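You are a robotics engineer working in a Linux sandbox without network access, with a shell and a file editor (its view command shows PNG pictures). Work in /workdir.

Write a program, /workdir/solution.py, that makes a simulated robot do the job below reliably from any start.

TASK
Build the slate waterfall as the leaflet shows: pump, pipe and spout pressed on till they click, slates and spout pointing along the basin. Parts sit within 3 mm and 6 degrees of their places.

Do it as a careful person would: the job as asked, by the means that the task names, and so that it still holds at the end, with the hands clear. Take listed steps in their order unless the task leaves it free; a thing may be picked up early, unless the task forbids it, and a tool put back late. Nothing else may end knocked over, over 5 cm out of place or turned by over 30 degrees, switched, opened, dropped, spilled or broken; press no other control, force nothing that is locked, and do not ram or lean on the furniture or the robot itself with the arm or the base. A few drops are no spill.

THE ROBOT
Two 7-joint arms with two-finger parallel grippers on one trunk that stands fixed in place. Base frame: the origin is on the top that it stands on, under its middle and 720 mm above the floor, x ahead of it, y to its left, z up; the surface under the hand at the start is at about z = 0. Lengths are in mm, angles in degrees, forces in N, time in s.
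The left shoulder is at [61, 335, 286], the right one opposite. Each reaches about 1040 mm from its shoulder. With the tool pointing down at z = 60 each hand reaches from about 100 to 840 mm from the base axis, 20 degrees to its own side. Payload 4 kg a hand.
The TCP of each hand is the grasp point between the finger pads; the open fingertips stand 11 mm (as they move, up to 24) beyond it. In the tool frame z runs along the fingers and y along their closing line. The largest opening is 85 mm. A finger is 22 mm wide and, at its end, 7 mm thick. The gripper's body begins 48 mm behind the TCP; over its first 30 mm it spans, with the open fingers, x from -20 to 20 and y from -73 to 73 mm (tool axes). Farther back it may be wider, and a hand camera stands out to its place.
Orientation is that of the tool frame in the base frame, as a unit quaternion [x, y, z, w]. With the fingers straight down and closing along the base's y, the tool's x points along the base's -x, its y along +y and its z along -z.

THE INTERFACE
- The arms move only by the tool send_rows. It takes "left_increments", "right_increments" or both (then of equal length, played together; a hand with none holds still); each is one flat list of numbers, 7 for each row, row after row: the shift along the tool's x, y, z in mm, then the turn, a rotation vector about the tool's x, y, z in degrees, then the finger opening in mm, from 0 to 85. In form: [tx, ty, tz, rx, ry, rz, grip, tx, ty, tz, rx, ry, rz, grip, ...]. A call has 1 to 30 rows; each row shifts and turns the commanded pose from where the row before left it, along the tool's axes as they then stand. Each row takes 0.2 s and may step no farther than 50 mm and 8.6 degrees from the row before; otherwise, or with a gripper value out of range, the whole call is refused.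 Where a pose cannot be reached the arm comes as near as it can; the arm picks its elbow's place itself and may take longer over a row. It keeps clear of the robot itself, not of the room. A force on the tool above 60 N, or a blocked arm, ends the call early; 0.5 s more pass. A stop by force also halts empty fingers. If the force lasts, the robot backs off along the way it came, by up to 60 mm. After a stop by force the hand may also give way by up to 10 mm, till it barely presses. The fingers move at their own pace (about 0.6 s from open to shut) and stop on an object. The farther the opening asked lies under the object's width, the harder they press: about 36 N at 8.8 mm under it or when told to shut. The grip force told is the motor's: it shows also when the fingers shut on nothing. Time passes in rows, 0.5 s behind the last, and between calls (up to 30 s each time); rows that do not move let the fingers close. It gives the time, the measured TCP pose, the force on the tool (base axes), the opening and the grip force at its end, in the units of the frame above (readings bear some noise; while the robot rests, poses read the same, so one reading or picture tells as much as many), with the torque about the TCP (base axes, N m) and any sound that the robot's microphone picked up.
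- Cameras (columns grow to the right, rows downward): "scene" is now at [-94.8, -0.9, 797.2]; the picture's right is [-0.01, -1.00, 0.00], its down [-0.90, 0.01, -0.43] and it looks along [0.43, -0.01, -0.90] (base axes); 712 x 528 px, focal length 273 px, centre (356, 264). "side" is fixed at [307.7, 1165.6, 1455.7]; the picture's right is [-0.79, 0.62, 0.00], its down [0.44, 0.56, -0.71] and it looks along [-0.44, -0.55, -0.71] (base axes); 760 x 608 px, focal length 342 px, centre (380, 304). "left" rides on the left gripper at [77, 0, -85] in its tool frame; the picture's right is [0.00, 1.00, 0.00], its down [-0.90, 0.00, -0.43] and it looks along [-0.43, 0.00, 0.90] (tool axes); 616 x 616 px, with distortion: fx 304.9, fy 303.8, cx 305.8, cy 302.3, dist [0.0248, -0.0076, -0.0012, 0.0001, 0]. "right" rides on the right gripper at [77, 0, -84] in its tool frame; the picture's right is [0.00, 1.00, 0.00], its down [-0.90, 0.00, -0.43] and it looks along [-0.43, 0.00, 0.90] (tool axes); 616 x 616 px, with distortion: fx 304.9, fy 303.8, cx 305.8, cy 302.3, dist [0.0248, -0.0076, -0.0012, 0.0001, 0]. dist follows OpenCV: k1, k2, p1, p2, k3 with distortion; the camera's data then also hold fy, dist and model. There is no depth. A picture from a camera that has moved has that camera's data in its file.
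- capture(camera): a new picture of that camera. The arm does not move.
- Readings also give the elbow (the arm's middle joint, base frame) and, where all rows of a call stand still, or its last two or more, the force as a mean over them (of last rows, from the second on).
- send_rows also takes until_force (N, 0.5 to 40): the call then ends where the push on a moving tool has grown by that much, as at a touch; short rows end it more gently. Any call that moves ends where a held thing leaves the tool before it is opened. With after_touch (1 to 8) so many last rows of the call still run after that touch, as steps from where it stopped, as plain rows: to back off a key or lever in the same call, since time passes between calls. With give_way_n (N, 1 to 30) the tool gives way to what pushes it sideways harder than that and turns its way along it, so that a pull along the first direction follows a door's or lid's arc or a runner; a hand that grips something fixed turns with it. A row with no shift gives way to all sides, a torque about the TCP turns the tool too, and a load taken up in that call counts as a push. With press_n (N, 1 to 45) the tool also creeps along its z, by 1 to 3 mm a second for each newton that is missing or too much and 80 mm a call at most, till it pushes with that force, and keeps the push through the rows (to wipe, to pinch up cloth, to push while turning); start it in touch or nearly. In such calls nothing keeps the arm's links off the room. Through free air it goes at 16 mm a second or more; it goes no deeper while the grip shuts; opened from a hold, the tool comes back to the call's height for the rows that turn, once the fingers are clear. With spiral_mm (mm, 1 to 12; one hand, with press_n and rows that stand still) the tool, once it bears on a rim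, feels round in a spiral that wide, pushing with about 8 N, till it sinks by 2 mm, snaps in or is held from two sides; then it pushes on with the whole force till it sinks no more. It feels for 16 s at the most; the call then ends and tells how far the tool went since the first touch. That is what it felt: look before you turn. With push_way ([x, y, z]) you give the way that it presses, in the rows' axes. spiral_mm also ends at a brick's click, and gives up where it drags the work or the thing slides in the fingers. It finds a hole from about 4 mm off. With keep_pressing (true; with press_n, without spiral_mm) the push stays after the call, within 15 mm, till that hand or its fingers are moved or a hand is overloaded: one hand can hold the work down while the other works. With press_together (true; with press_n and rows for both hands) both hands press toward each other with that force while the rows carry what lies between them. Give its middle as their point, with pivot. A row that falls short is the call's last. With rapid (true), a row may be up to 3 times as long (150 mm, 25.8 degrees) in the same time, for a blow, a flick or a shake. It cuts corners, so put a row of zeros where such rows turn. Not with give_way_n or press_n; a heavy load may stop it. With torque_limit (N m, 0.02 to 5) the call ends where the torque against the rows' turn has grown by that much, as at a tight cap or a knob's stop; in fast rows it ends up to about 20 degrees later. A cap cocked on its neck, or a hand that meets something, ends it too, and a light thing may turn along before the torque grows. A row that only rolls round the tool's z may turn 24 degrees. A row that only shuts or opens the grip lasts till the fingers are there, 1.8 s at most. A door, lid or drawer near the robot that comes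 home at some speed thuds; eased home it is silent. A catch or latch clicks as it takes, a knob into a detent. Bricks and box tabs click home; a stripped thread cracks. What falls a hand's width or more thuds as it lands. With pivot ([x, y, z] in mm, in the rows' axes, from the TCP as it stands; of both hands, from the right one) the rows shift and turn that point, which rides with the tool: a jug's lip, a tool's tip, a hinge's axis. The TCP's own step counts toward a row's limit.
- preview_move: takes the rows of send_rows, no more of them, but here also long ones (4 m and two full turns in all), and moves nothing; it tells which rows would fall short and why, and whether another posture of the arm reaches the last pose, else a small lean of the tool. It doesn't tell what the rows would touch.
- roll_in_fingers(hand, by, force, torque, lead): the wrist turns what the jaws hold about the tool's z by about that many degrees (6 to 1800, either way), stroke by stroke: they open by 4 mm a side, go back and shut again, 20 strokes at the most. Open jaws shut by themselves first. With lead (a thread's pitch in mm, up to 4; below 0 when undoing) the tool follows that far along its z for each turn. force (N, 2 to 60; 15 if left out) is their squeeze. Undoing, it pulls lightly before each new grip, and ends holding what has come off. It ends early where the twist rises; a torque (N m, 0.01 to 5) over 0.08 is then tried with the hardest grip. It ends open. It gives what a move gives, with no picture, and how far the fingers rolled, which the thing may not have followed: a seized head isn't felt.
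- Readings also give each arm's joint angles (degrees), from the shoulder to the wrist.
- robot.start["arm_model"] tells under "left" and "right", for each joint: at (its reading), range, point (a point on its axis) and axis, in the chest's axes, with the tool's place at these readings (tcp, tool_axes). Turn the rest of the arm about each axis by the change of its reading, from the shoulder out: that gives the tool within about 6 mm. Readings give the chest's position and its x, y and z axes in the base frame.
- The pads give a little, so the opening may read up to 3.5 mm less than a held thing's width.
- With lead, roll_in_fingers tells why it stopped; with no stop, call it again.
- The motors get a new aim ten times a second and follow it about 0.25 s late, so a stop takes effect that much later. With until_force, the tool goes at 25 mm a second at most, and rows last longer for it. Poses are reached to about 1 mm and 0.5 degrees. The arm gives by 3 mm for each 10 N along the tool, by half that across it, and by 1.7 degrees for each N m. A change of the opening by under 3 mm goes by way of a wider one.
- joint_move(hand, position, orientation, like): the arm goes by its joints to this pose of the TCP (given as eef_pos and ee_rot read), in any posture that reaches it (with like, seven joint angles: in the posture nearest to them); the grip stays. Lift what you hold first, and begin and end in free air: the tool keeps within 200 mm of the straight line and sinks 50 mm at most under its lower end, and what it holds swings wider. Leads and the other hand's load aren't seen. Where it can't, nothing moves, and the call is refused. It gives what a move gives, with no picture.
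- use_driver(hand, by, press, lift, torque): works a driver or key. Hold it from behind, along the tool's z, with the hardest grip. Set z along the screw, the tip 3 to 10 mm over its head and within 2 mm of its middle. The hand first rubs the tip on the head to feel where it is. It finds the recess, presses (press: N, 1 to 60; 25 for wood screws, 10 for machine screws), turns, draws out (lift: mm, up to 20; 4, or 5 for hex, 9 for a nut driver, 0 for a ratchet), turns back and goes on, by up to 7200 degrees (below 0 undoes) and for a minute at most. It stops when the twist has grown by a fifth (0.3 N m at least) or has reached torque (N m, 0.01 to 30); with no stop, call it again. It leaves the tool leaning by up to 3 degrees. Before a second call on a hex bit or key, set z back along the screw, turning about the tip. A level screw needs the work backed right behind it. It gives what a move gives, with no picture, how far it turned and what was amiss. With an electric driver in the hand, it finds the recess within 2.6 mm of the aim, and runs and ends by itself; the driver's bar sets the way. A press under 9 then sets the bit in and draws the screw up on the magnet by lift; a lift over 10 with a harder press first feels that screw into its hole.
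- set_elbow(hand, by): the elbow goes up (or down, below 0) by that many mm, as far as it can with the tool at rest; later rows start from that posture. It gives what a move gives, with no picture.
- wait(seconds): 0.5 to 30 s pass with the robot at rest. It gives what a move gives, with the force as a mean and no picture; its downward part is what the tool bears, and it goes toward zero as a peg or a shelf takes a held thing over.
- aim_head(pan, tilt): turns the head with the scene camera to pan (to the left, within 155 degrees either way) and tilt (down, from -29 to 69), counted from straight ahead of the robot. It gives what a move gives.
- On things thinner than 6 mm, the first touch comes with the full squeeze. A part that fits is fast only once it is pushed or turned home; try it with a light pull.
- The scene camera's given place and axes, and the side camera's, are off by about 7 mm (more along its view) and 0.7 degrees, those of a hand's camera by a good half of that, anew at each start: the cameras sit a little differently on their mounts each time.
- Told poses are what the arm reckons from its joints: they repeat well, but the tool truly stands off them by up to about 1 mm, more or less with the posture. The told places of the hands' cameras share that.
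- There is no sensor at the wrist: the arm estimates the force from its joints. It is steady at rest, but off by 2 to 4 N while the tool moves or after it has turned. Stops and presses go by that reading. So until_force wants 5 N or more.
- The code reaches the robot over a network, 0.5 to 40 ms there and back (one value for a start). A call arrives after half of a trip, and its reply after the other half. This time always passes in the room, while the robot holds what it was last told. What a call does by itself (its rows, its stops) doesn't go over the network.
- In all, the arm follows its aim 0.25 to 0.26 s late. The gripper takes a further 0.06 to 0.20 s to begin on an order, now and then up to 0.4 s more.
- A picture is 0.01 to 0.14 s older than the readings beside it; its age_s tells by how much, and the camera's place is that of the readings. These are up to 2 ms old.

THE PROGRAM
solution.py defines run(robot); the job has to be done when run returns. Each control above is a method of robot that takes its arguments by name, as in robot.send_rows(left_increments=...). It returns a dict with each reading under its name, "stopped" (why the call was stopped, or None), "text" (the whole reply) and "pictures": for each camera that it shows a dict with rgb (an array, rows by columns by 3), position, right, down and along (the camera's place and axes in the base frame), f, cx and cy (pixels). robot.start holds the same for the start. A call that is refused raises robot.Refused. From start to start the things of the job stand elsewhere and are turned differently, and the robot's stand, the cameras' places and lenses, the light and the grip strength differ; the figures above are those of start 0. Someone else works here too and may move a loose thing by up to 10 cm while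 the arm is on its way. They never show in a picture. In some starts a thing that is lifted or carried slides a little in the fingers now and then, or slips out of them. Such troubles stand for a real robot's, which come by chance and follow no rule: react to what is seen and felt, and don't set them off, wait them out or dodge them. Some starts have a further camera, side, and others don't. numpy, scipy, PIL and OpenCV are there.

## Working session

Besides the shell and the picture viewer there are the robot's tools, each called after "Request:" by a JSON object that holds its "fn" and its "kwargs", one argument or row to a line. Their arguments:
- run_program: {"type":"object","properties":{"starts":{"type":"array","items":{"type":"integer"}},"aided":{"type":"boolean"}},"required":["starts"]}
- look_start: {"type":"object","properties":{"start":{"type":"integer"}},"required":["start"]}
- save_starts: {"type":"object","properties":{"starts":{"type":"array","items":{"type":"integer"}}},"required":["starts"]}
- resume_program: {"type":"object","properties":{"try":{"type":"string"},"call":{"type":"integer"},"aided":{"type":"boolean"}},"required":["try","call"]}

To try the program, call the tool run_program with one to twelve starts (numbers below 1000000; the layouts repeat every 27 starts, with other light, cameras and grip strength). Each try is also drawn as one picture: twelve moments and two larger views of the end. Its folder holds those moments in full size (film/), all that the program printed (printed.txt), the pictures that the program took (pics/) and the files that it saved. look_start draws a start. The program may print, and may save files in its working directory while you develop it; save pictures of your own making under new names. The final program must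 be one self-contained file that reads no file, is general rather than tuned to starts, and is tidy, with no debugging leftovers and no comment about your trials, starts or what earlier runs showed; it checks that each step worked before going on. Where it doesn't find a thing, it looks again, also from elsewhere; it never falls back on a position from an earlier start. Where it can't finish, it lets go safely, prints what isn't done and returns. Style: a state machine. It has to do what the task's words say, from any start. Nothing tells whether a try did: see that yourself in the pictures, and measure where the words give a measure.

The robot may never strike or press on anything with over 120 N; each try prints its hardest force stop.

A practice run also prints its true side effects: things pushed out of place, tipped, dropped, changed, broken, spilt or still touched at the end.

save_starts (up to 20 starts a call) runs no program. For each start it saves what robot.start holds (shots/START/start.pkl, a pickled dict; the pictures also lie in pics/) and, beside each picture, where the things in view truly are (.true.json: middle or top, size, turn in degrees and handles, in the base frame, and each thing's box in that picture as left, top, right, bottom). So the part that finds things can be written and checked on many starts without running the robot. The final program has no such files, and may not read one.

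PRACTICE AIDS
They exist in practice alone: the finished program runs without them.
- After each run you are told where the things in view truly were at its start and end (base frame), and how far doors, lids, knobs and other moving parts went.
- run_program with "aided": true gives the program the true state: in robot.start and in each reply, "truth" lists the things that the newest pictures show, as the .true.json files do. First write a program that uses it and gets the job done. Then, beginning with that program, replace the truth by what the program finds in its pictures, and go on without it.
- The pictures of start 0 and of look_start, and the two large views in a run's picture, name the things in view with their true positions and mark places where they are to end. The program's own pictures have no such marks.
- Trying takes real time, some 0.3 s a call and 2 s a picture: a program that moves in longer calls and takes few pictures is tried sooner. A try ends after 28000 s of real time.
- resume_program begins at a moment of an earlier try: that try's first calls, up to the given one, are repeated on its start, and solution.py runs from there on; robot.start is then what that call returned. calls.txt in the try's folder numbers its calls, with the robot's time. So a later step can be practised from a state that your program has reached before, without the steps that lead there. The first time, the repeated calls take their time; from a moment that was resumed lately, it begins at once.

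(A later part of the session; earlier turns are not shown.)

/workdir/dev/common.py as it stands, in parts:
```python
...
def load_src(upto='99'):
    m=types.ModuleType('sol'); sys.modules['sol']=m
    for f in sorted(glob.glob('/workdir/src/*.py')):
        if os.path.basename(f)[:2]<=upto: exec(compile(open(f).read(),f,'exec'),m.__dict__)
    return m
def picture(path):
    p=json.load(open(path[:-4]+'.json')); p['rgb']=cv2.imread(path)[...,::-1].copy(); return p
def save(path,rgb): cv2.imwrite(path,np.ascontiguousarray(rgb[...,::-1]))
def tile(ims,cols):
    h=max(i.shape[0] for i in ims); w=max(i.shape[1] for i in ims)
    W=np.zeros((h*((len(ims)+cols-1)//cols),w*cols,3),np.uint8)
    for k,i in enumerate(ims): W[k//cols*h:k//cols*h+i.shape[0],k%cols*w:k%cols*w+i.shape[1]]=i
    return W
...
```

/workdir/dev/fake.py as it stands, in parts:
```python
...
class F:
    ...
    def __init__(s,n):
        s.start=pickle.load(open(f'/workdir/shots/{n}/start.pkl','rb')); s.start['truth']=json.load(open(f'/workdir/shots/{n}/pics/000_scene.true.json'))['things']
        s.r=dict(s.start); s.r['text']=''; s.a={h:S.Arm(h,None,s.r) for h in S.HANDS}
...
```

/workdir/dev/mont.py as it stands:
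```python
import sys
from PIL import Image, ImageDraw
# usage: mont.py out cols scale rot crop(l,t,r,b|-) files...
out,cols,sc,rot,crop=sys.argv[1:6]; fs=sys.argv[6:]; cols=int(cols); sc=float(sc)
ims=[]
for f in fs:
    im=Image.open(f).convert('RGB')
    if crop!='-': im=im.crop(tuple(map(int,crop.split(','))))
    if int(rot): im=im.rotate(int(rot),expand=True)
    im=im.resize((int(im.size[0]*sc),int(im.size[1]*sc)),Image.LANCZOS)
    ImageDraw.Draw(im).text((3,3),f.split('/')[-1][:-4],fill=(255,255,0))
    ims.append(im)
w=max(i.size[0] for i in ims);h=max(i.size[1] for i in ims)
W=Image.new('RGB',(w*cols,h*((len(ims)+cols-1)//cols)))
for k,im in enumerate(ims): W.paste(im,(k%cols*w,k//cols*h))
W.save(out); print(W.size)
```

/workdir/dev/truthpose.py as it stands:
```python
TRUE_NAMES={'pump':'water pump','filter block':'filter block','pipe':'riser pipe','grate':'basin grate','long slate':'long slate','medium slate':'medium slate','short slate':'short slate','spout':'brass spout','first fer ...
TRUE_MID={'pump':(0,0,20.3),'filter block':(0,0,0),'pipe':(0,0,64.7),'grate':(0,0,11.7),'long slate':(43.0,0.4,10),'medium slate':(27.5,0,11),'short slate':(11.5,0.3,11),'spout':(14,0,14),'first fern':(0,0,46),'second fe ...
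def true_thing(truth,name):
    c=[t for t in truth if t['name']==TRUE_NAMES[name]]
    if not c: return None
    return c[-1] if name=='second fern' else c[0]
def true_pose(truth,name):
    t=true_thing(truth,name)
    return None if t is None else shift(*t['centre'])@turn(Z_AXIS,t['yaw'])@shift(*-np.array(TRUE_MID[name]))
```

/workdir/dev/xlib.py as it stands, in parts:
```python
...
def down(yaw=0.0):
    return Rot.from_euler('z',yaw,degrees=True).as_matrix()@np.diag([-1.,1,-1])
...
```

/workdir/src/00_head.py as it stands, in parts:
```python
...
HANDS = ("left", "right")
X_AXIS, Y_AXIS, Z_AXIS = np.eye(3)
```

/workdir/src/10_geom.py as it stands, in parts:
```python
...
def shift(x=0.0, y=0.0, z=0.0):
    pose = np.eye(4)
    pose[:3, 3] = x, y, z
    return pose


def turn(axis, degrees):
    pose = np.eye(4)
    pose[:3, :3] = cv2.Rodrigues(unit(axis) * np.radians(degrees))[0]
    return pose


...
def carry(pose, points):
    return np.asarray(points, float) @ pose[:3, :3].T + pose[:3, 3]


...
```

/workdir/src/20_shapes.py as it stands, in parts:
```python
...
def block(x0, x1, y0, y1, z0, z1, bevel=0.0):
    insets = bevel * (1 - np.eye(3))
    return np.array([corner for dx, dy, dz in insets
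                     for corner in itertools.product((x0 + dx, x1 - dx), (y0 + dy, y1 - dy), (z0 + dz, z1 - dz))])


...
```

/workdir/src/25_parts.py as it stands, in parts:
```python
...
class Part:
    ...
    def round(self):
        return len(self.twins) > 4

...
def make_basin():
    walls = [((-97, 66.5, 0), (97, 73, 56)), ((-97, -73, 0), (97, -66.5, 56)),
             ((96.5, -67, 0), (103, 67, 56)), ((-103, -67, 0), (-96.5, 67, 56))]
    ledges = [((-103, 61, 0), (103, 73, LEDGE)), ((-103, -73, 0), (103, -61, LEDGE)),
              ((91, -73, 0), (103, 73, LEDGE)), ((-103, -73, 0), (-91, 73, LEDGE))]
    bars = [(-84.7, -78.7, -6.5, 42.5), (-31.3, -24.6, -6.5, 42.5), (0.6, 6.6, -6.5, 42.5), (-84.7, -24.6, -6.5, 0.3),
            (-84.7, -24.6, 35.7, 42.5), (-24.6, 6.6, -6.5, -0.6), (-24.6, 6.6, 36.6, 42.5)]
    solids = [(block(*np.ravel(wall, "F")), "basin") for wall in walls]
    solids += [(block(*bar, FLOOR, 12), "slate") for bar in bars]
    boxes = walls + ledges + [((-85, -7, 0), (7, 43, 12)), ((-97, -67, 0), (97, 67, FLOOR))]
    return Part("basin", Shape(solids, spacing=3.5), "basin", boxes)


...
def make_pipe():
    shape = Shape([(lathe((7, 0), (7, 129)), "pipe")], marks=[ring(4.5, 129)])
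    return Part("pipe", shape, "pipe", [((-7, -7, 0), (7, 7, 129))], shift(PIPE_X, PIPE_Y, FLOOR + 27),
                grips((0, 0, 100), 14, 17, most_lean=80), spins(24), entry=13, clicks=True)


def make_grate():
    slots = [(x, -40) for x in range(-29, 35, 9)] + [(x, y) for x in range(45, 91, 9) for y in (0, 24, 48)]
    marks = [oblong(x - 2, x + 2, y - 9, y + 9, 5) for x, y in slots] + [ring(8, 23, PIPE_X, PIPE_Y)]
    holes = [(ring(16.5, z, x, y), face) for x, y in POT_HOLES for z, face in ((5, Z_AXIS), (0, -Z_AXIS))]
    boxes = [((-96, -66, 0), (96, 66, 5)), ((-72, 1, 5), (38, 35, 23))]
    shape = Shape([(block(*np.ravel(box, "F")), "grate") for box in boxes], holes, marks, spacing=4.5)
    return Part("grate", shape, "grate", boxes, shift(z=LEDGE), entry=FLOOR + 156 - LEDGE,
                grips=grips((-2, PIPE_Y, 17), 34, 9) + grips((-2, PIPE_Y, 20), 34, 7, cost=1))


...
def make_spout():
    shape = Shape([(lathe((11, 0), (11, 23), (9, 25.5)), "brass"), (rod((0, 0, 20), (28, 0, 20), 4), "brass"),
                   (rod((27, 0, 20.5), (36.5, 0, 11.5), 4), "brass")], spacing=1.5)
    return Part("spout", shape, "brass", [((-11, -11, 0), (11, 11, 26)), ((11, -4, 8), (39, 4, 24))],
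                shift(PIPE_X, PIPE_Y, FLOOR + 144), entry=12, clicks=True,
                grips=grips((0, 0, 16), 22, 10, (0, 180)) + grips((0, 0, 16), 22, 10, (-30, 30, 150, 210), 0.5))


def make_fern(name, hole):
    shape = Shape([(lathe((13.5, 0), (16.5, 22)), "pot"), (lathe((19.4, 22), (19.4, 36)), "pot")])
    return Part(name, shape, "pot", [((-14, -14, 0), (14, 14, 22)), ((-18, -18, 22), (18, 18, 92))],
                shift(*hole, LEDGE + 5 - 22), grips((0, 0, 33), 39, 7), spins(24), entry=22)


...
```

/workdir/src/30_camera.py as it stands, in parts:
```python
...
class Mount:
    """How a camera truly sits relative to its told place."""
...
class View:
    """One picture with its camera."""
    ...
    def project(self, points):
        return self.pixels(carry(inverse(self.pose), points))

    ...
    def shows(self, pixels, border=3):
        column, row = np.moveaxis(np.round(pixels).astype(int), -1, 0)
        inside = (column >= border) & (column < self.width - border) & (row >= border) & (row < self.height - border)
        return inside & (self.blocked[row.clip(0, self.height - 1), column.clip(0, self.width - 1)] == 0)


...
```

Request:
{"fn": "run_program", "kwargs": {
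  "starts": [19],
  "aided": true
}}

```text
start 19: the program ran to its end; ended at 355 s after 227 calls; force stops 0; side effects: none; picture: runs/006_start19/film.png
truly, at the start (base frame, mm): filter block middle [225.0, 332.0, 27.0], turned -170.0 degrees; basin grate middle [402.0, 345.0, 22.0], turned -90.0 degrees; long slate middle [263.0, -205.0, 20.0], turned -90.0 degrees; medium slate middle [347.0, -188.0, 21.0], turned -90.0 degrees; short slate middle [449.0, -97.0, 21.0], turned 121.0 degrees; potted button fern middle [222.0, -384.0, 56.0], turned -126.0 degrees; potted button fern middle [367.0, -350.0, 56.0], turned -90.0 degrees; water pump middle [165.0, -32.0, 20.0], turned 100.0 degrees; riser pipe middle [272.0, 415.0, 75.0], turned -90.0 degrees; brass spout middle [459.0, 50.0, 24.0], turned 157.0 degrees; wooden shirt tray middle [565.0, -25.0, 609.0], turned -90.0 degrees; folded yellow t-shirt middle [566.0, -25.0, 616.0], turned -91.0 degrees; folded yellow t-shirt middle [568.0, -28.0, 637.0], turned -89.0 degrees; waterfall basin middle [347.0, 110.0, 38.0], turned -90.0 degrees; slate waterfall leaflet middle [602.0, -115.0, 133.0], turned -90.0 degrees; slate waterfall board middle [347.0, 25.0, 16.0], turned -90.0 degrees
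truly, at the end (base frame, mm): filter block middle [365.0, 121.0, 35.0], turned 90.0 degrees; basin grate middle [347.0, 108.0, 70.0], turned -90.0 degrees; long slate middle [294.0, 140.0, 75.0], turned -63.0 degrees; medium slate middle [365.0, 135.0, 92.0], turned -92.0 degrees; short slate middle [365.0, 151.0, 114.0], turned -92.0 degrees; potted button fern middle [310.0, 169.0, 130.0], turned 79.0 degrees; potted button fern middle [307.0, 48.0, 83.0], turned -60.0 degrees; water pump middle [365.0, 164.0, 38.0], turned 90.0 degrees; riser pipe middle [365.0, 164.0, 111.0], turned 157.0 degrees; brass spout middle [365.0, 150.0, 177.0], turned -90.0 degrees; waterfall basin middle [347.0, 109.0, 38.0], turned -90.0 degrees; kitchen scale middle [270.0, 670.0, 169.0], turned -90.0 degrees; yellow t-shirt middle [610.0, 279.0, 32.0], its own corners (two of the hem, then the upper outer ends) [[531.0, 275.0, 1.0], [603.0, 283.0, 1.0], [659.0, 181.0, 1.0], [555.0, 356.0, 1.0]], the middle of its top edge [694.0, 257.0, 5.0], 20% lying open; slate waterfall board middle [347.0, 25.0, 16.0], turned -90.0 degrees; slate waterfall leaflet middle [602.0, -115.0, 133.0], turned -90.0 degrees
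truly, parts that move: dial turns from 0 (shut) to 355 (open) degrees: 0 at the start, 0 to 0 on the way, 0 at the end; saucers drawer slides from 0 (shut) to 270 (open) mm: 0 at the start, 0 to 0 on the way, 0 at the end; kitchen scale tare button slides from 0 (shut) to 2 (open) mm: -0 at the start, -0 to -0 on the way, -0 at the end
780000007
   truth ([222.0, -384.0, 56.0], -126.0, 0, [10.0, 102.0]) [347.0, 109.0, 38.0]
  down 294.1 [ 227.4 -385.2   57.4] F [ 0.6 -2.2 -0.6] w 57.2 0.0 None []
  grip 295.9 [ 227.3 -385.3   57.6] F [ 0.4 -2.2  0. ] w 38.3 36.7 None []
   truth ([222.0, -383.0, 56.0], -125.0, 0, [10.0, 102.0]) [347.0, 109.0, 38.0]
  lift 297.4 [ 227.2 -385.6  102.9] F [ 0.3 -1.9 -1.2] w 38.3 35.9 None []
  hover 306.1 [301.3 170.4 119.3] F [ 7.5 -1.7 36.3] w 38.1 35.8 None []
   truth ([310.0, 170.0, 130.0], 79.0, 4, [83.0, 177.0]) [347.0, 109.0, 38.0]
  lower 307.6 [299.7 171.1 110.6] F [-1.  -0.3  1.2] w 37.5 34.5 stopped in row 5 (right hand): the force on the tool changed by as much as was asked; the commanded pose now lies on the row's line, as far along as the tool got ["stopped in row 5 (right hand): the force on the tool changed by as much as was asked; the commanded pose now lies on the row's line, as far along as the tool got"]
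   left [-1.8  3.1 18.6]
   truth ([309.0, 171.0, 130.0], 79.0, 4, [83.0, 178.0]) [347.0, 109.0, 38.0]
  press 324.7 [300.8 170.  110.3] F [ 1.6 -2.5  8.6] w 37.5 34.3 None ['the right tool went since the first touch: [0.6, -0.7, 0.0]']
   left [-0.7  2.  18.3]
   truth ([310.0, 170.0, 130.0], 79.0, 4, [83.0, 178.0]) [347.0, 109.0, 38.0]
  open 326.3 [300.8 169.7 110.4] F [0.5 0.9 0.9] w 48.3 0.1 None []
  back 328.0 [269.6 171.6 184.5] F [-0.1 -1.   0.6] w 48.3 0.1 None []
   truth ([310.0, 169.0, 130.0], 79.0, 3, [83.0, 178.0]) [347.0, 109.0, 38.0]
second fern cost 0.4544594136698987 grip [ 0.  0. -1.] 57 cpu 0.8802694100000004
   truth ([367.0, -350.0, 56.0], -90.0, 0, [10.0, 102.0]) [347.0, 109.0, 38.0]
  down 338.0 [ 367.2 -349.7   58.2] F [-2.5  0.7 -0.7] w 57.5 0.0 None []
  grip 339.6 [ 367.3 -349.3   58.2] F [-2.8  1.2  0.5] w 38.9 36.3 None []
   truth ([367.0, -350.0, 56.0], -90.0, 0, [10.0, 102.0]) [347.0, 109.0, 38.0]
  lift 341.1 [ 367.4 -349.7  103.6] F [-2.2  0.7 -1. ] w 38.9 36.7 None []
  hover 346.8 [307.1  48.1 120.1] F [-2.5 -0.5  0.5] w 38.9 37.4 None []
   truth ([307.0, 48.0, 118.0], -60.0, 0, [72.0, 164.0]) [347.0, 109.0, 38.0]
  lower 349.1 [307.3  47.5  86. ] F [0.  0.8 2.5] w 38.9 36.9 None []
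   left [ 0.3 -0.5 -7. ]
   truth ([308.0, 47.0, 84.0], -60.0, 1, [37.0, 130.0]) [347.0, 109.0, 38.0]
  open 350.1 [307.3  47.8  84.8] F [ 0.3  1.8 -0.4] w 48.3 0.0 None []
  back 351.8 [307.3  47.6 165. ] F [-0.5  1.9 -2.3] w 48.3 0.1 None []
   truth ([307.0, 48.0, 83.0], -60.0, 0, [37.0, 129.0]) [347.0, 109.0, 38.0]
```

```bash
cd /workdir; R=$(ls -d runs/* | tail -1); sed -E 's/ +/ /g; s/None \[\]//' $R/printed.txt | cut -c1-330
```

```text
pump cost 1.3544024521956346 grip [ 0. 0. -1.] 52 cpu 0.330297681
 truth ([165.0, -32.0, 20.0], 100.0, 0, [0.0, 41.0]) [347.0, 110.0, 38.0]
 down 27.0 [165.2 -32.5 35.5] F [1.6 0.3 4.9] w 52.4 0.1 
 grip 28.6 [164.9 -31.8 35. ] F [ 0.7 -0.1 4. ] w 34.0 36.9 
 truth ([166.0, -33.0, 20.0], 100.0, 0, [0.0, 41.0]) [347.0, 110.0, 38.0]
 lift 30.2 [164.7 -32.4 80. ] F [-0.2 -1. 2.6] w 34.0 36.0 
 hover 36.7 [364.7 164.6 62.5] F [ 1.1 -1.7 2.6] w 34.0 37.3 
 truth ([365.0, 164.0, 48.0], 90.0, 0, [27.0, 68.0]) [347.0, 110.0, 38.0]
 lower 38.2 [365.3 165.6 53.1] F [-0.8 -2.4 -2.6] w 34.0 36.4 stopped in row 5 (left hand): the force on the tool changed by as much as was asked; the commanded pose now lies on the row's line, as far along as the tool got ['heard: snap', "stopped in row 5 (left hand): the force on the tool changed by as much as was asked; the c
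 left [0.3 0.6 3.6]
 truth ([365.0, 165.0, 38.0], 90.0, 0, [18.0, 59.0]) [347.0, 110.0, 38.0]
 press 46.6 [364.2 169.2 52.9] F [ 0.5 0.5 -0.1] w 34.0 36.2 stopped in row 5 (left hand): it sank and bears again, or is held from two sides; the commanded pose is now the measured one ['the left tool went since the first touch: [-1.0, 3.5, -0.1]', 'stopped in row 5 (left hand): it sank and bears again, or is held from two side
 left [-0.8 4.2 3.4]
 truth ([364.0, 168.0, 38.0], 91.0, 0, [18.0, 59.0]) [347.0, 113.0, 38.0]
 open 47.6 [364.1 169.3 52.8] F [0.5 0.9 0. ] w 43.2 0.1 
 back 48.7 [363.6 169.5 94.6] F [-1.3 0.5 0.3] w 43.2 0.2 
 truth ([364.0, 168.0, 38.0], 91.0, 0, [18.0, 59.0]) [347.0, 113.0, 38.0]
filter block cost 3.505479991828703 grip [ 0.34 0. -0.94] 44 cpu 0.23869758799999996
 truth ([225.0, 332.0, 27.0], -170.0, 0, [10.0, 44.0]) [347.0, 113.0, 38.0]
 down 57.4 [229.2 333. 47.3] F [1. 0.6 3. ] w 44.0 0.0 
 grip 59.0 [229. 332.8 48.4] F [1.3 0.9 3.2] w 35.9 36.5 
 truth ([225.0, 332.0, 27.0], -170.0, 0, [10.0, 44.0]) [347.0, 113.0, 38.0]
 lift 60.6 [229.1 332.4 92.5] F [-2.5 0.3 0.3] w 35.9 36.2 
 hover 67.5 [365.2 117.1 65.1] F [0.7 1.8 4.1] w 35.9 36.4 
 truth ([365.0, 121.0, 43.0], 90.0, 0, [26.0, 60.0]) [347.0, 113.0, 38.0]
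 lower 68.7 [365. 117.3 65. ] F [ 0.8 -1.1 0.2] w 35.9 35.9 stopped in row 3 (left hand): the force on the tool changed by as much as was asked; the commanded pose now lies on the row's line, as far along as the tool got ["stopped in row 3 (left hand): the force on the tool changed by as much as was asked; the commanded pose now
 left [ 0. -0.1 13.5]
 truth ([365.0, 121.0, 43.0], 90.0, 1, [26.0, 60.0]) [347.0, 113.0, 38.0]
 press 75.2 [364. 120.3 57. ] F [-1.3 2.7 0.3] w 35.9 35.6 stopped in row 5 (left hand): it sank and bears again, or is held from two sides; the commanded pose is now the measured one ['the left tool went since the first touch: [-1.1, 2.8, -7.8]', 'stopped in row 5 (left hand): it sank and bears again, or is held from two sides;
 left [-1. 2.9 5.5]
 truth ([364.0, 125.0, 35.0], 90.0, 0, [18.0, 52.0]) [347.0, 113.0, 38.0]
 open 76.4 [364. 120.3 56.9] F [-1.2 1.6 -1.3] w 44.8 0.0 
 back 77.5 [363.7 106.3 94.3] F [ 1. 1.5 -1.4] w 44.8 0.0 
 truth ([364.0, 125.0, 35.0], 90.0, 0, [18.0, 52.0]) [347.0, 113.0, 38.0]
pipe cost 0.17098661970777737 grip [ 0.17 0. -0.98] 32 cpu 1.8134008930000003
 truth ([272.0, 415.0, 75.0], -90.0, 0, [10.0, 139.0]) [347.0, 113.0, 38.0]
 down 87.7 [273.3 416. 117.9] F [ 0. -1.7 -0.1] w 31.6 0.2 
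 grip 88.8 [273.3 415.7 117.8] F [ 0. -2.4 -0.1] w 13.2 36.3 
 truth ([272.0, 415.0, 75.0], -94.0, 0, [10.0, 139.0]) [347.0, 113.0, 38.0]
 lift 90.3 [273.5 415.5 163.5] F [-2.1 0.3 -1.9] w 13.2 36.9 
 hover 97.2 [365.4 163. 166.7] F [-1.4 0.8 -1. ] w 13.2 36.9 
 truth ([365.0, 165.0, 123.0], 160.0, 0, [59.0, 188.0]) [347.0, 113.0, 38.0]
 lower 98.2 [365.3 163.2 166.7] F [0. 0.4 1.6] w 13.2 36.6 stopped in row 2 (left hand): the force on the tool changed by as much as was asked; the commanded pose now lies on the row's line, as far along as the tool got ["stopped in row 2 (left hand): the force on the tool changed by as much as was asked; the commanded pose now 
 left [ 0.3 -0.5 18.1]
 truth ([365.0, 165.0, 123.0], 160.0, 0, [59.0, 188.0]) [347.0, 113.0, 38.0]
 press 112.1 [364.8 166.2 153.1] F [-1.9 -0.5 1.6] w 12.7 36.5 stopped in row 5 (left hand): it sank and bears again, or is held from two sides; the commanded pose is now the measured one ['the left tool went since the first touch: [-0.4, 3.1, -13.4]', 'heard: snap', 'stopped in row 5 (left hand): it sank and bears again, or is 
 left [-0.2 2.5 4.5]
 truth ([364.0, 168.0, 111.0], 157.0, 0, [46.0, 175.0]) [347.0, 113.0, 38.0]
 open 113.0 [364.8 166.2 153. ] F [-1.4 -0.7 1.1] w 23.2 0.1 
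 back 114.5 [365.2 155.2 213.4] F [-2.2 1.2 1. ] w 23.2 0.0 
 truth ([364.0, 168.0, 111.0], 157.0, 0, [46.0, 175.0]) [347.0, 113.0, 38.0]
grate cost 0.8955609004765883 grip [ 0. 0. -1.] 52 cpu 0.14608950399999987
 truth ([402.0, 345.0, 22.0], -90.0, 0, [10.0, 33.0]) [347.0, 113.0, 38.0]
 down 126.8 [420. 347.5 41.3] F [-1.5 -2.3 0.3] w 52.1 0.0 
 grip 128.4 [420.2 346.7 41.3] F [-1. -2.2 2.2] w 34.0 36.5 
 truth ([402.0, 344.0, 22.0], -90.0, 0, [10.0, 33.0]) [347.0, 113.0, 38.0]
 lift 129.9 [419.5 347.4 87.1] F [ 0.8 -0.4 -1.7] w 34.0 36.6 
 hover 136.9 [365.5 111.8 206. ] F [-1.5 5.6 -0.2] w 34.0 37.4 
 truth ([347.0, 110.0, 178.0], -90.0, 1, [164.0, 192.0]) [348.0, 111.0, 38.0]
 lower 139.2 [365.2 111.6 180.4] F [ 0.6 3.2 -3.4] w 34.0 37.5 stopped in row 9 (left hand): the force on the tool changed by as much as was asked; the commanded pose now lies on the row's line, as far along as the tool got ["stopped in row 9 (left hand): the force on the tool changed by as much as was asked; the commanded pose 
 left [ 0.2 -0.4 87.9]
 truth ([347.0, 109.0, 153.0], -90.0, 1, [138.0, 167.0]) [348.0, 111.0, 38.0]
 press 151.7 [365.3 110.6 101.9] F [1.7 4.7 2.3] w 34.0 36.2 
 left [ 0.3 -1.4 9.4]
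 truth ([347.0, 108.0, 74.0], -90.0, 2, [60.0, 88.0]) [347.0, 109.0, 38.0]
 open 153.5 [365.4 110.6 101.8] F [ 0.4 -1.6 -0.7] w 43.2 0.0 
 back 154.6 [364.2 109.2 140.8] F [ 0.7 -0.2 -1.5] w 43.2 0.0 
 truth ([348.0, 109.0, 70.0], -90.0, 0, [58.0, 81.0]) [347.0, 109.0, 38.0]
long slate cost 3.3822076813677038 grip [ 0.17 0. -0.98] 73.4 cpu 0.2611437900000002
 truth ([263.0, -205.0, 20.0], -90.0, 0, [10.0, 30.0]) [347.0, 109.0, 38.0]
 down 168.8 [ 262.5 -201.8 34.9] F [ 0.2 -1.5 1.3] w 74.5 0.1 
 grip 170.4 [ 262.8 -202.1 35. ] F [-1.2 -2.5 0.7] w 55.9 36.9 
 truth ([263.0, -205.0, 20.0], -90.0, 0, [10.0, 30.0]) [347.0, 109.0, 38.0]
 lift 172.0 [ 262.2 -202.1 80.3] F [-1.1 0.1 -2.2] w 55.9 36.9 
 hover 179.1 [364.8 125.7 200.3] F [-0.7 0.9 -1. ] w 55.9 36.5 
 truth ([365.0, 123.0, 185.0], -90.0, 0, [175.0, 196.0]) [347.0, 109.0, 38.0]
 lower 180.2 [364.8 125.6 199.6] F [-0.2 -1.1 -3.4] w 55.6 37.0 stopped in row 3 (right hand): the force on the tool changed by as much as was asked; the commanded pose now lies on the row's line, as far along as the tool got ["stopped in row 3 (right hand): the force on the tool changed by as much as was asked; the commanded po
 left [-0.2 0.3 90.6]
 truth ([365.0, 123.0, 184.0], -90.0, 2, [172.0, 197.0]) [347.0, 109.0, 38.0]
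 press 188.9 [357.6 133.8 198.6] F [-1.9 -1.9 3.8] w 55.6 36.7 None ['the right tool went since the first touch: [-7.6, 7.9, -0.7]']
 left [-7.4 8.5 89.6]
 truth ([358.0, 131.0, 183.0], -90.0, 4, [169.0, 198.0]) [347.0, 109.0, 38.0]
 open 190.3 [357.6 133.8 198.9] F [-1.1 -1.8 0.3] w 64.0 0.1 
 back 191.4 [357. 138.9 233.8] F [ 0.8 -1.6 -1.8] w 64.0 0.0 
 truth ([292.0, 140.0, 75.0], -64.0, 177, [62.0, 88.0]) [347.0, 110.0, 38.0]
medium slate cost 0.5640687488358681 grip [ 0. 0. -1.] 66.3 cpu 0.13531814099999995
 truth ([347.0, -188.0, 21.0], -90.0, 0, [10.0, 32.0]) [347.0, 110.0, 38.0]
 down 199.4 [ 347.2 -186. 37.7] F [-1.8 -0.3 -0.3] w 66.4 0.1 
 grip 200.9 [ 347.5 -185.9 37.9] F [-1.2 0.1 -0.3] w 50.0 36.2 
 truth ([347.0, -188.0, 21.0], -90.0, 0, [10.0, 32.0]) [347.0, 110.0, 38.0]
 lift 202.4 [ 347.8 -186.2 84.2] F [-1. -1.1 -2.5] w 50.0 37.0 
 hover 209.2 [365.3 139.3 204. ] F [-2.2 -0.9 -1.3] w 50.0 36.6 
 truth ([365.0, 138.0, 187.0], -90.0, 0, [176.0, 198.0]) [347.0, 110.0, 38.0]
 lower 213.7 [365.5 138.9 123.5] F [-0.1 0. -2.6] w 50.0 36.7 
 left [ 0.5 -0.3 -9.1]
 truth ([366.0, 137.0, 106.0], -90.0, 1, [95.0, 118.0]) [347.0, 110.0, 38.0]
 open 214.8 [365.6 139. 123.6] F [-0.3 -0.1 -0.6] w 57.2 0.0 
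 back 215.9 [365.5 139.4 163.1] F [-0.2 0.5 -1.4] w 57.2 0.0 
 truth ([365.0, 137.0, 92.0], -92.0, 0, [81.0, 103.0]) [347.0, 110.0, 38.0]
short slate cost 0.7421868794522191 grip [-0.17 0. -0.98] 61.1 cpu 0.08786789699999886
 truth ([449.0, -98.0, 21.0], 121.0, 0, [10.0, 32.0]) [347.0, 110.0, 38.0]
 down 228.1 [449.7 -97.1 37.8] F [-0.8 -0.7 -1.6] w 61.3 0.1 
 grip 229.7 [449.7 -97.6 38.9] F [-0.2 -0.9 -1.3] w 44.0 36.5 
 truth ([449.0, -97.0, 21.0], 121.0, 0, [10.0, 32.0]) [347.0, 110.0, 38.0]
 lift 231.2 [449.6 -97.4 83.7] F [-0.1 0.3 -4. ] w 44.0 35.9 
 hover 241.7 [364.8 153.9 204.2] F [ 0.2 0.5 -3.2] w 43.5 37.0 
 truth ([365.0, 152.0, 179.0], -91.0, 2, [166.0, 191.0]) [347.0, 110.0, 38.0]
 lower 245.2 [365. 153.4 148. ] F [0.3 3. 1.1] w 43.5 37.1 
 left [ 0. -0.4 -7.2]
 truth ([365.0, 152.0, 122.0], -91.0, 2, [110.0, 135.0]) [347.0, 110.0, 38.0]
 open 246.3 [365.2 153.1 147.8] F [ 0.4 0.9 -0.3] w 52.1 0.1 
 back 247.4 [364.9 146.4 187.5] F [-0.6 -0.1 0.6] w 52.1 0.2 
 truth ([365.0, 152.0, 114.0], -92.0, 0, [103.0, 125.0]) [347.0, 110.0, 38.0]
spout cost 1.4176237401624814 grip [-0.17 0. -0.98] 40 cpu 0.5208324760000007
 truth ([459.0, 50.0, 24.0], 157.0, 0, [10.0, 38.0]) [347.0, 110.0, 38.0]
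 down 259.1 [469.2 45.7 40.4] F [-1. -0.4 0.4] w 40.0 0.0 
 grip 260.2 [469.2 45.7 40.4] F [-1.5 -0.5 0.6] w 22.4 36.8 
 truth ([459.0, 50.0, 24.0], 157.0, 0, [10.0, 38.0]) [347.0, 110.0, 38.0]
 lift 261.8 [469.8 46.3 85.8] F [ 1.6 1.2 -1.3] w 22.4 36.7 
 hover 272.2 [365.1 162.8 205.3] F [1.3 0.3 0.1] w 22.4 37.1 
 truth ([365.0, 151.0, 189.0], -90.0, 0, [175.0, 203.0]) [347.0, 110.0, 38.0]
 lower 273.9 [365.6 162.5 193.7] F [-0.5 -0.3 -0.6] w 22.4 36.6 stopped in row 6 (right hand): the force on the tool changed by as much as was asked; the commanded pose now lies on the row's line, as far along as the tool got ['heard: snap', "stopped in row 6 (right hand): the force on the tool changed by as much as was asked; t
 left [0.6 0. 5.5]
 truth ([366.0, 151.0, 177.0], -90.0, 0, [163.0, 191.0]) [347.0, 110.0, 38.0]
 press 281.2 [365.7 159.9 193.3] F [-0.6 -0.5 0.1] w 22.4 36.7 stopped in row 5 (right hand): it sank and bears again, or is held from two sides; the commanded pose is now the measured one ['the right tool went since the first touch: [0.2, -2.7, -0.3]', 'heard: pop', 'stopped in row 5 (right hand): it sank and bears again, or is
 left [ 0.7 -2.6 5.1]
 truth ([366.0, 149.0, 177.0], -90.0, 0, [163.0, 191.0]) [347.0, 109.0, 38.0]
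 open 282.1 [365.7 159.9 193.2] F [-0.1 -0.6 -0.4] w 31.3 0.0 
 back 283.2 [365.5 151.4 232.3] F [ 0.8 -0.4 -0.9] w 31.3 0.0 
 truth ([365.0, 150.0, 177.0], -90.0, 0, [163.0, 191.0]) [347.0, 109.0, 38.0]
first fern cost 2.810980012254028 grip [ 0.34 0. -0.94] 57 cpu 0.8273397780000007
 truth ([222.0, -384.0, 56.0], -126.0, 0, [10.0, 102.0]) [347.0, 109.0, 38.0]
 down 294.1 [ 227.4 -385.2 57.4] F [ 0.6 -2.2 -0.6] w 57.2 0.0 
 grip 295.9 [ 227.3 -385.3 57.6] F [ 0.4 -2.2 0. ] w 38.3 36.7 
 truth ([222.0, -383.0, 56.0], -125.0, 0, [10.0, 102.0]) [347.0, 109.0, 38.0]
 lift 297.4 [ 227.2 -385.6 102.9] F [ 0.3 -1.9 -1.2] w 38.3 35.9 
 hover 306.1 [301.3 170.4 119.3] F [ 7.5 -1.7 36.3] w 38.1 35.8 
 truth ([310.0, 170.0, 130.0], 79.0, 4, [83.0, 177.0]) [347.0, 109.0, 38.0]
 lower 307.6 [299.7 171.1 110.6] F [-1. -0.3 1.2] w 37.5 34.5 stopped in row 5 (right hand): the force on the tool changed by as much as was asked; the commanded pose now lies on the row's line, as far along as the tool got ["stopped in row 5 (right hand): the force on the tool changed by as much as was asked; the commanded pose
 left [-1.8 3.1 18.6]
 truth ([309.0, 171.0, 130.0], 79.0, 4, [83.0, 178.0]) [347.0, 109.0, 38.0]
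 press 324.7 [300.8 170. 110.3] F [ 1.6 -2.5 8.6] w 37.5 34.3 None ['the right tool went since the first touch: [0.6, -0.7, 0.0]']
 left [-0.7 2. 18.3]
 truth ([310.0, 170.0, 130.0], 79.0, 4, [83.0, 178.0]) [347.0, 109.0, 38.0]
 open 326.3 [300.8 169.7 110.4] F [0.5 0.9 0.9] w 48.3 0.1 
 back 328.0 [269.6 171.6 184.5] F [-0.1 -1. 0.6] w 48.3 0.1 
 truth ([310.0, 169.0, 130.0], 79.0, 3, [83.0, 178.0]) [347.0, 109.0, 38.0]
second fern cost 0.4544594136698987 grip [ 0. 0. -1.] 57 cpu 0.8802694100000004
 truth ([367.0, -350.0, 56.0], -90.0, 0, [10.0, 102.0]) [347.0, 109.0, 38.0]
 down 338.0 [ 367.2 -349.7 58.2] F [-2.5 0.7 -0.7] w 57.5 0.0 
 grip 339.6 [ 367.3 -349.3 58.2] F [-2.8 1.2 0.5] w 38.9 36.3 
 truth ([367.0, -350.0, 56.0], -90.0, 0, [10.0, 102.0]) [347.0, 109.0, 38.0]
 lift 341.1 [ 367.4 -349.7 103.6] F [-2.2 0.7 -1. ] w 38.9 36.7 
 hover 346.8 [307.1 48.1 120.1] F [-2.5 -0.5 0.5] w 38.9 37.4 
 truth ([307.0, 48.0, 118.0], -60.0, 0, [72.0, 164.0]) [347.0, 109.0, 38.0]
 lower 349.1 [307.3 47.5 86. ] F [0. 0.8 2.5] w 38.9 36.9 
 left [ 0.3 -0.5 -7. ]
 truth ([308.0, 47.0, 84.0], -60.0, 1, [37.0, 130.0]) [347.0, 109.0, 38.0]
 open 350.1 [307.3 47.8 84.8] F [ 0.3 1.8 -0.4] w 48.3 0.0 
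 back 351.8 [307.3 47.6 165. ] F [-0.5 1.9 -2.3] w 48.3 0.1 
 truth ([307.0, 48.0, 83.0], -60.0, 0, [37.0, 129.0]) [347.0, 109.0, 38.0]
```

```bash
cd /workdir
P=runs/006_start19/pics; ls $P/*.png | xargs -n1 basename | tr '\n' ' ' | sed 's/.png//g'; F=($(ls $P/*.png | tail -n +5)); python3 dev/mont.py /tmp/a.png 4 0.75 0 0,0,616,540 ${F[0]} ${F[2]} ${F[8]} ${F[13]} ${F[14]} ${F[20]} ${F[23]} ${F[26]} ${F[37]} ${F[42]} ${F[45]} ${F[54]}
```

```text
000_left 000_right 000_scene 000_side 010_left 015_left 024_left 026_left 029_left 032_left 037_left 043_left 051_left 053_left 056_left 059_left 064_left 070_left 078_left 081_left 084_left 087_left 092_left 098_left 106_left 108_left 111_left 114_left 120_right 125_right 133_right 135_right 138_right 141_right 144_right 150_right 157_right 160_right 163_right 168_right 173_right 180_right 182_right 185_right 190_right 195_right 204_right 206_right 208_right 211_right 216_right 221_right 229_right 231_right 234_right 237_right 241_right 246_right 253_right 255_right 258_right (1848, 1215)
```

View /tmp/a.png

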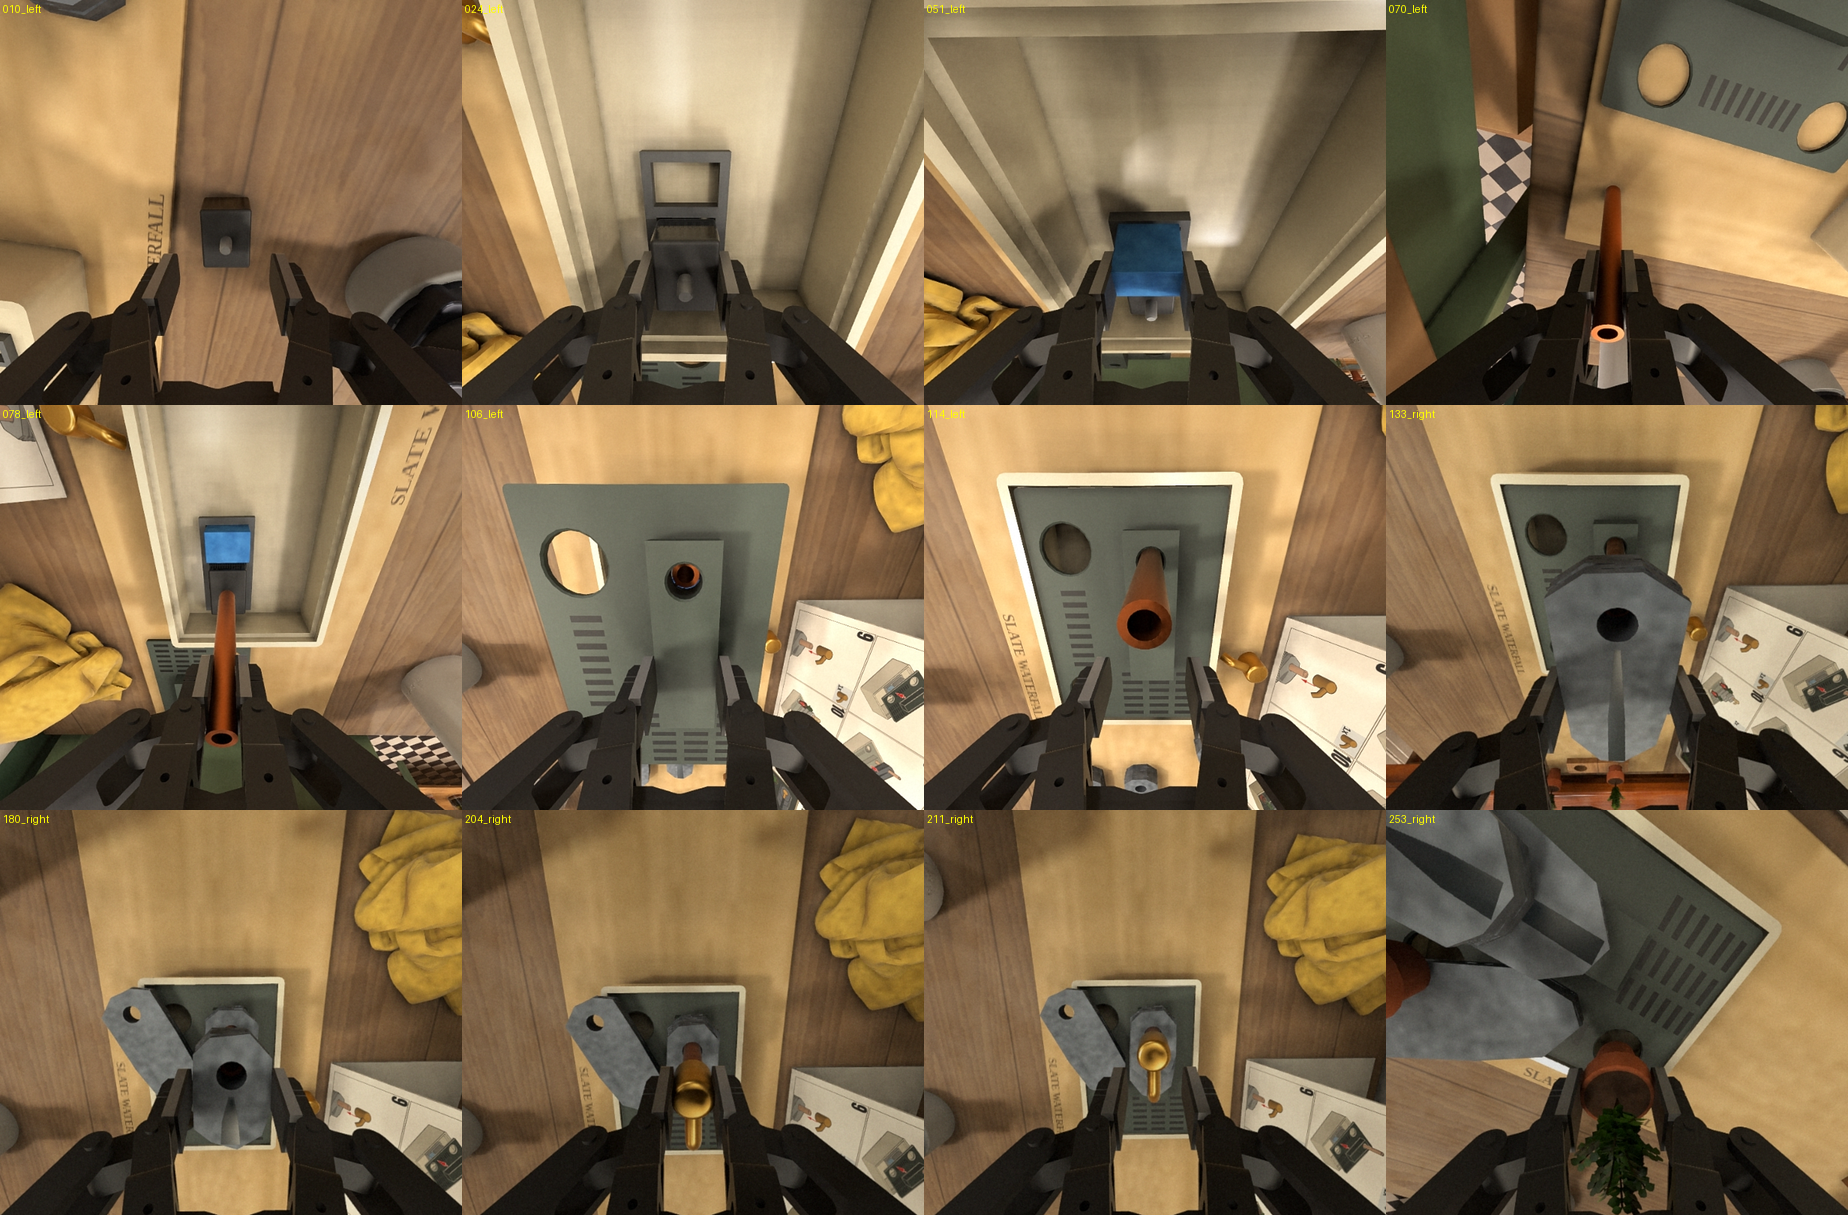

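```bash
cd /workdir && sed -i 's/^FLOOR, LEDGE, PLINTH = .*/FLOOR, LEDGE, PLINTH, PIPE_TOP = 8.0, 48.0, 71.0, 165.0/; s/FLOOR + 156/PIPE_TOP/; s/FLOOR + 144/PIPE_TOP - 12/; s/FLOOR + 27/FLOOR + 28/; s/LEDGE + 5 - 22/27/; s/FLOOR, 12), "slate"/FLOOR, 16), "slate"/; s/(7, 43, 12)/(7, 43, 16)/' src/25_parts.py && cd dev && cat > col.py <<'E'
from common import *
S=load_src('40'); from sol import *
exec(open('truthpose.py').read())
cls={'filter block':(0,120,255),'basin grate':(0,200,160),'long slate':(200,200,200),'medium slate':(200,200,200),'short slate':(200,200,200),'water pump':(255,0,255),'brass spout':(255,255,0),'potted button fern':(255,60,0),'riser pipe':(160,0,0)}
pts=[];boards=[];crops={k:[] for k in cls}
for s in range(27):
  for c in HANDS:
    f=f'/workdir/shots/{s}/pics/000_{c}.png'; v=View(picture(f),Mount()); v.blocked[345:]=1
    T=json.load(open(f[:-4]+'.true.json'))['things']
    B=shift(625,-347,-30)@turn(Z_AXIS,180) if s in(12,22) else shift(297 if s==10 else 347,25,10)@turn(Z_AXIS,-90)
    im=np.log(cv2.GaussianBlur(v.rgb,(0,0),0.7).astype(float)+4)
    def samp(P):
        px=v.project(carry(B,P)); px=px[v.shows(px)].round().astype(int); return im[px[:,1],px[:,0]]
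    rng=np.random.default_rng(0)
    b=samp(rng.uniform([40,-130,0],[340,130,0],(400,3)))
    if len(b)<50: b=samp(rng.uniform([-400,-130,0],[340,-85,0],(400,3)))
    if len(b)<30: continue
    ref=np.median(b,0); boards.append(np.exp(ref).round())
    pts.append((b[:60]-ref,(90,80,30)))
    pts.append((samp(rng.uniform([-400,-260,-10],[400,-150,-10],(80,3)))-ref,(110,70,50)))
    pts.append((samp(rng.uniform([480,-100,30],[650,200,30],(50,3)))-ref,(120,60,120)))
    pts.append((samp(rng.uniform([356,-40,22],[394,0,22],(15,3)))-ref,(0,120,0)))
    pts.append((samp(rng.uniform([-300,200,20],[-230,260,20],(15,3)))-ref,(0,100,140)))
    pts.append((samp(rng.uniform([-70,-50,8],[0,60,8],(25,3)))-ref,(255,255,255)))
    for t in T:
        if t['name'] in cls and 'box' in t and t['tilt']==0:
            l,tp,r,bt=t['box']
            if bt>345 or l<2 or tp<2 or r>613: continue
            ctr=np.array([(l+r)/2,(tp+bt)/2]); P=shift(*t['centre'])@turn(Z_AXIS,t['yaw']); h=np.array(t['size'])/2
            q=v.project(carry(P,block(-h[0],h[0],-h[1],h[1],-h[2],h[2]))); off=ctr-(q.min(0)+q.max(0))/2
            loc={'brass spout':rng.uniform([-20,-6,-8],[-8,6,8],(30,3)),'potted button fern':rng.uniform([-9,-9,-44],[9,9,-25],(30,3)),'riser pipe':rng.uniform([-2,-2,-55],[2,2,55],(30,3))}.get(t['name'],rng.uniform(-h*0.7,h*0.7,(30,3)))
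            px=(v.project(carry(P,loc))+off).round().astype(int); pts.append((im[px[:,1],px[:,0]]-ref,cls[t['name']]))
            crops[t['name']].append(cv2.resize(cv2.getRectSubPix(v.rgb,(70,70),tuple(ctr)),(105,105),interpolation=cv2.INTER_CUBIC))
boards=np.array(boards); print(np.percentile(boards,[0,10,50,90,100],axis=0)); L=np.log(boards); print(np.percentile(np.c_[L[:,0]-L[:,1],L[:,1]-L[:,2]],[0,10,50,90,100],axis=0).round(2))
W=np.zeros((700,1890,3),np.uint8)
for d,c in pts:
    for r,g,b in d:
        cv2.circle(W,(int(450+(r-g)*400),int(420-(g-b)*330)),1,c,-1)
        cv2.circle(W,(int(1800+g*300),int(420-(g-b)*330)),1,c,-1)
for k in np.arange(-1,1.3,0.2):
    cv2.putText(W,f'{k:.1f}',(int(440+k*400),695),0,0.4,(0,255,0)); cv2.putText(W,f'{k:.1f}',(0,int(424-k*330)),0,0.4,(0,255,0))
for k in np.arange(-2.5,0.3,0.5): cv2.putText(W,f'{k:.1f}',(int(1790+k*300),695),0,0.4,(0,255,0))
save('/tmp/a.png',np.vstack([W]+[tile((crops[k]*3)[:18],18) for k in ('water pump','brass spout','potted button fern')]))
E
python3 col.py
```

```text
[[145.  122.   85. ]
 [159.2 130.   88.2]
 [195.  158.  108. ]
 [229.8 184.8 132.6]
 [258.  225.  155. ]]
[[0.14 0.29]
 [0.16 0.34]
 [0.2  0.38]
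 [0.24 0.43]
 [0.26 0.45]]
```

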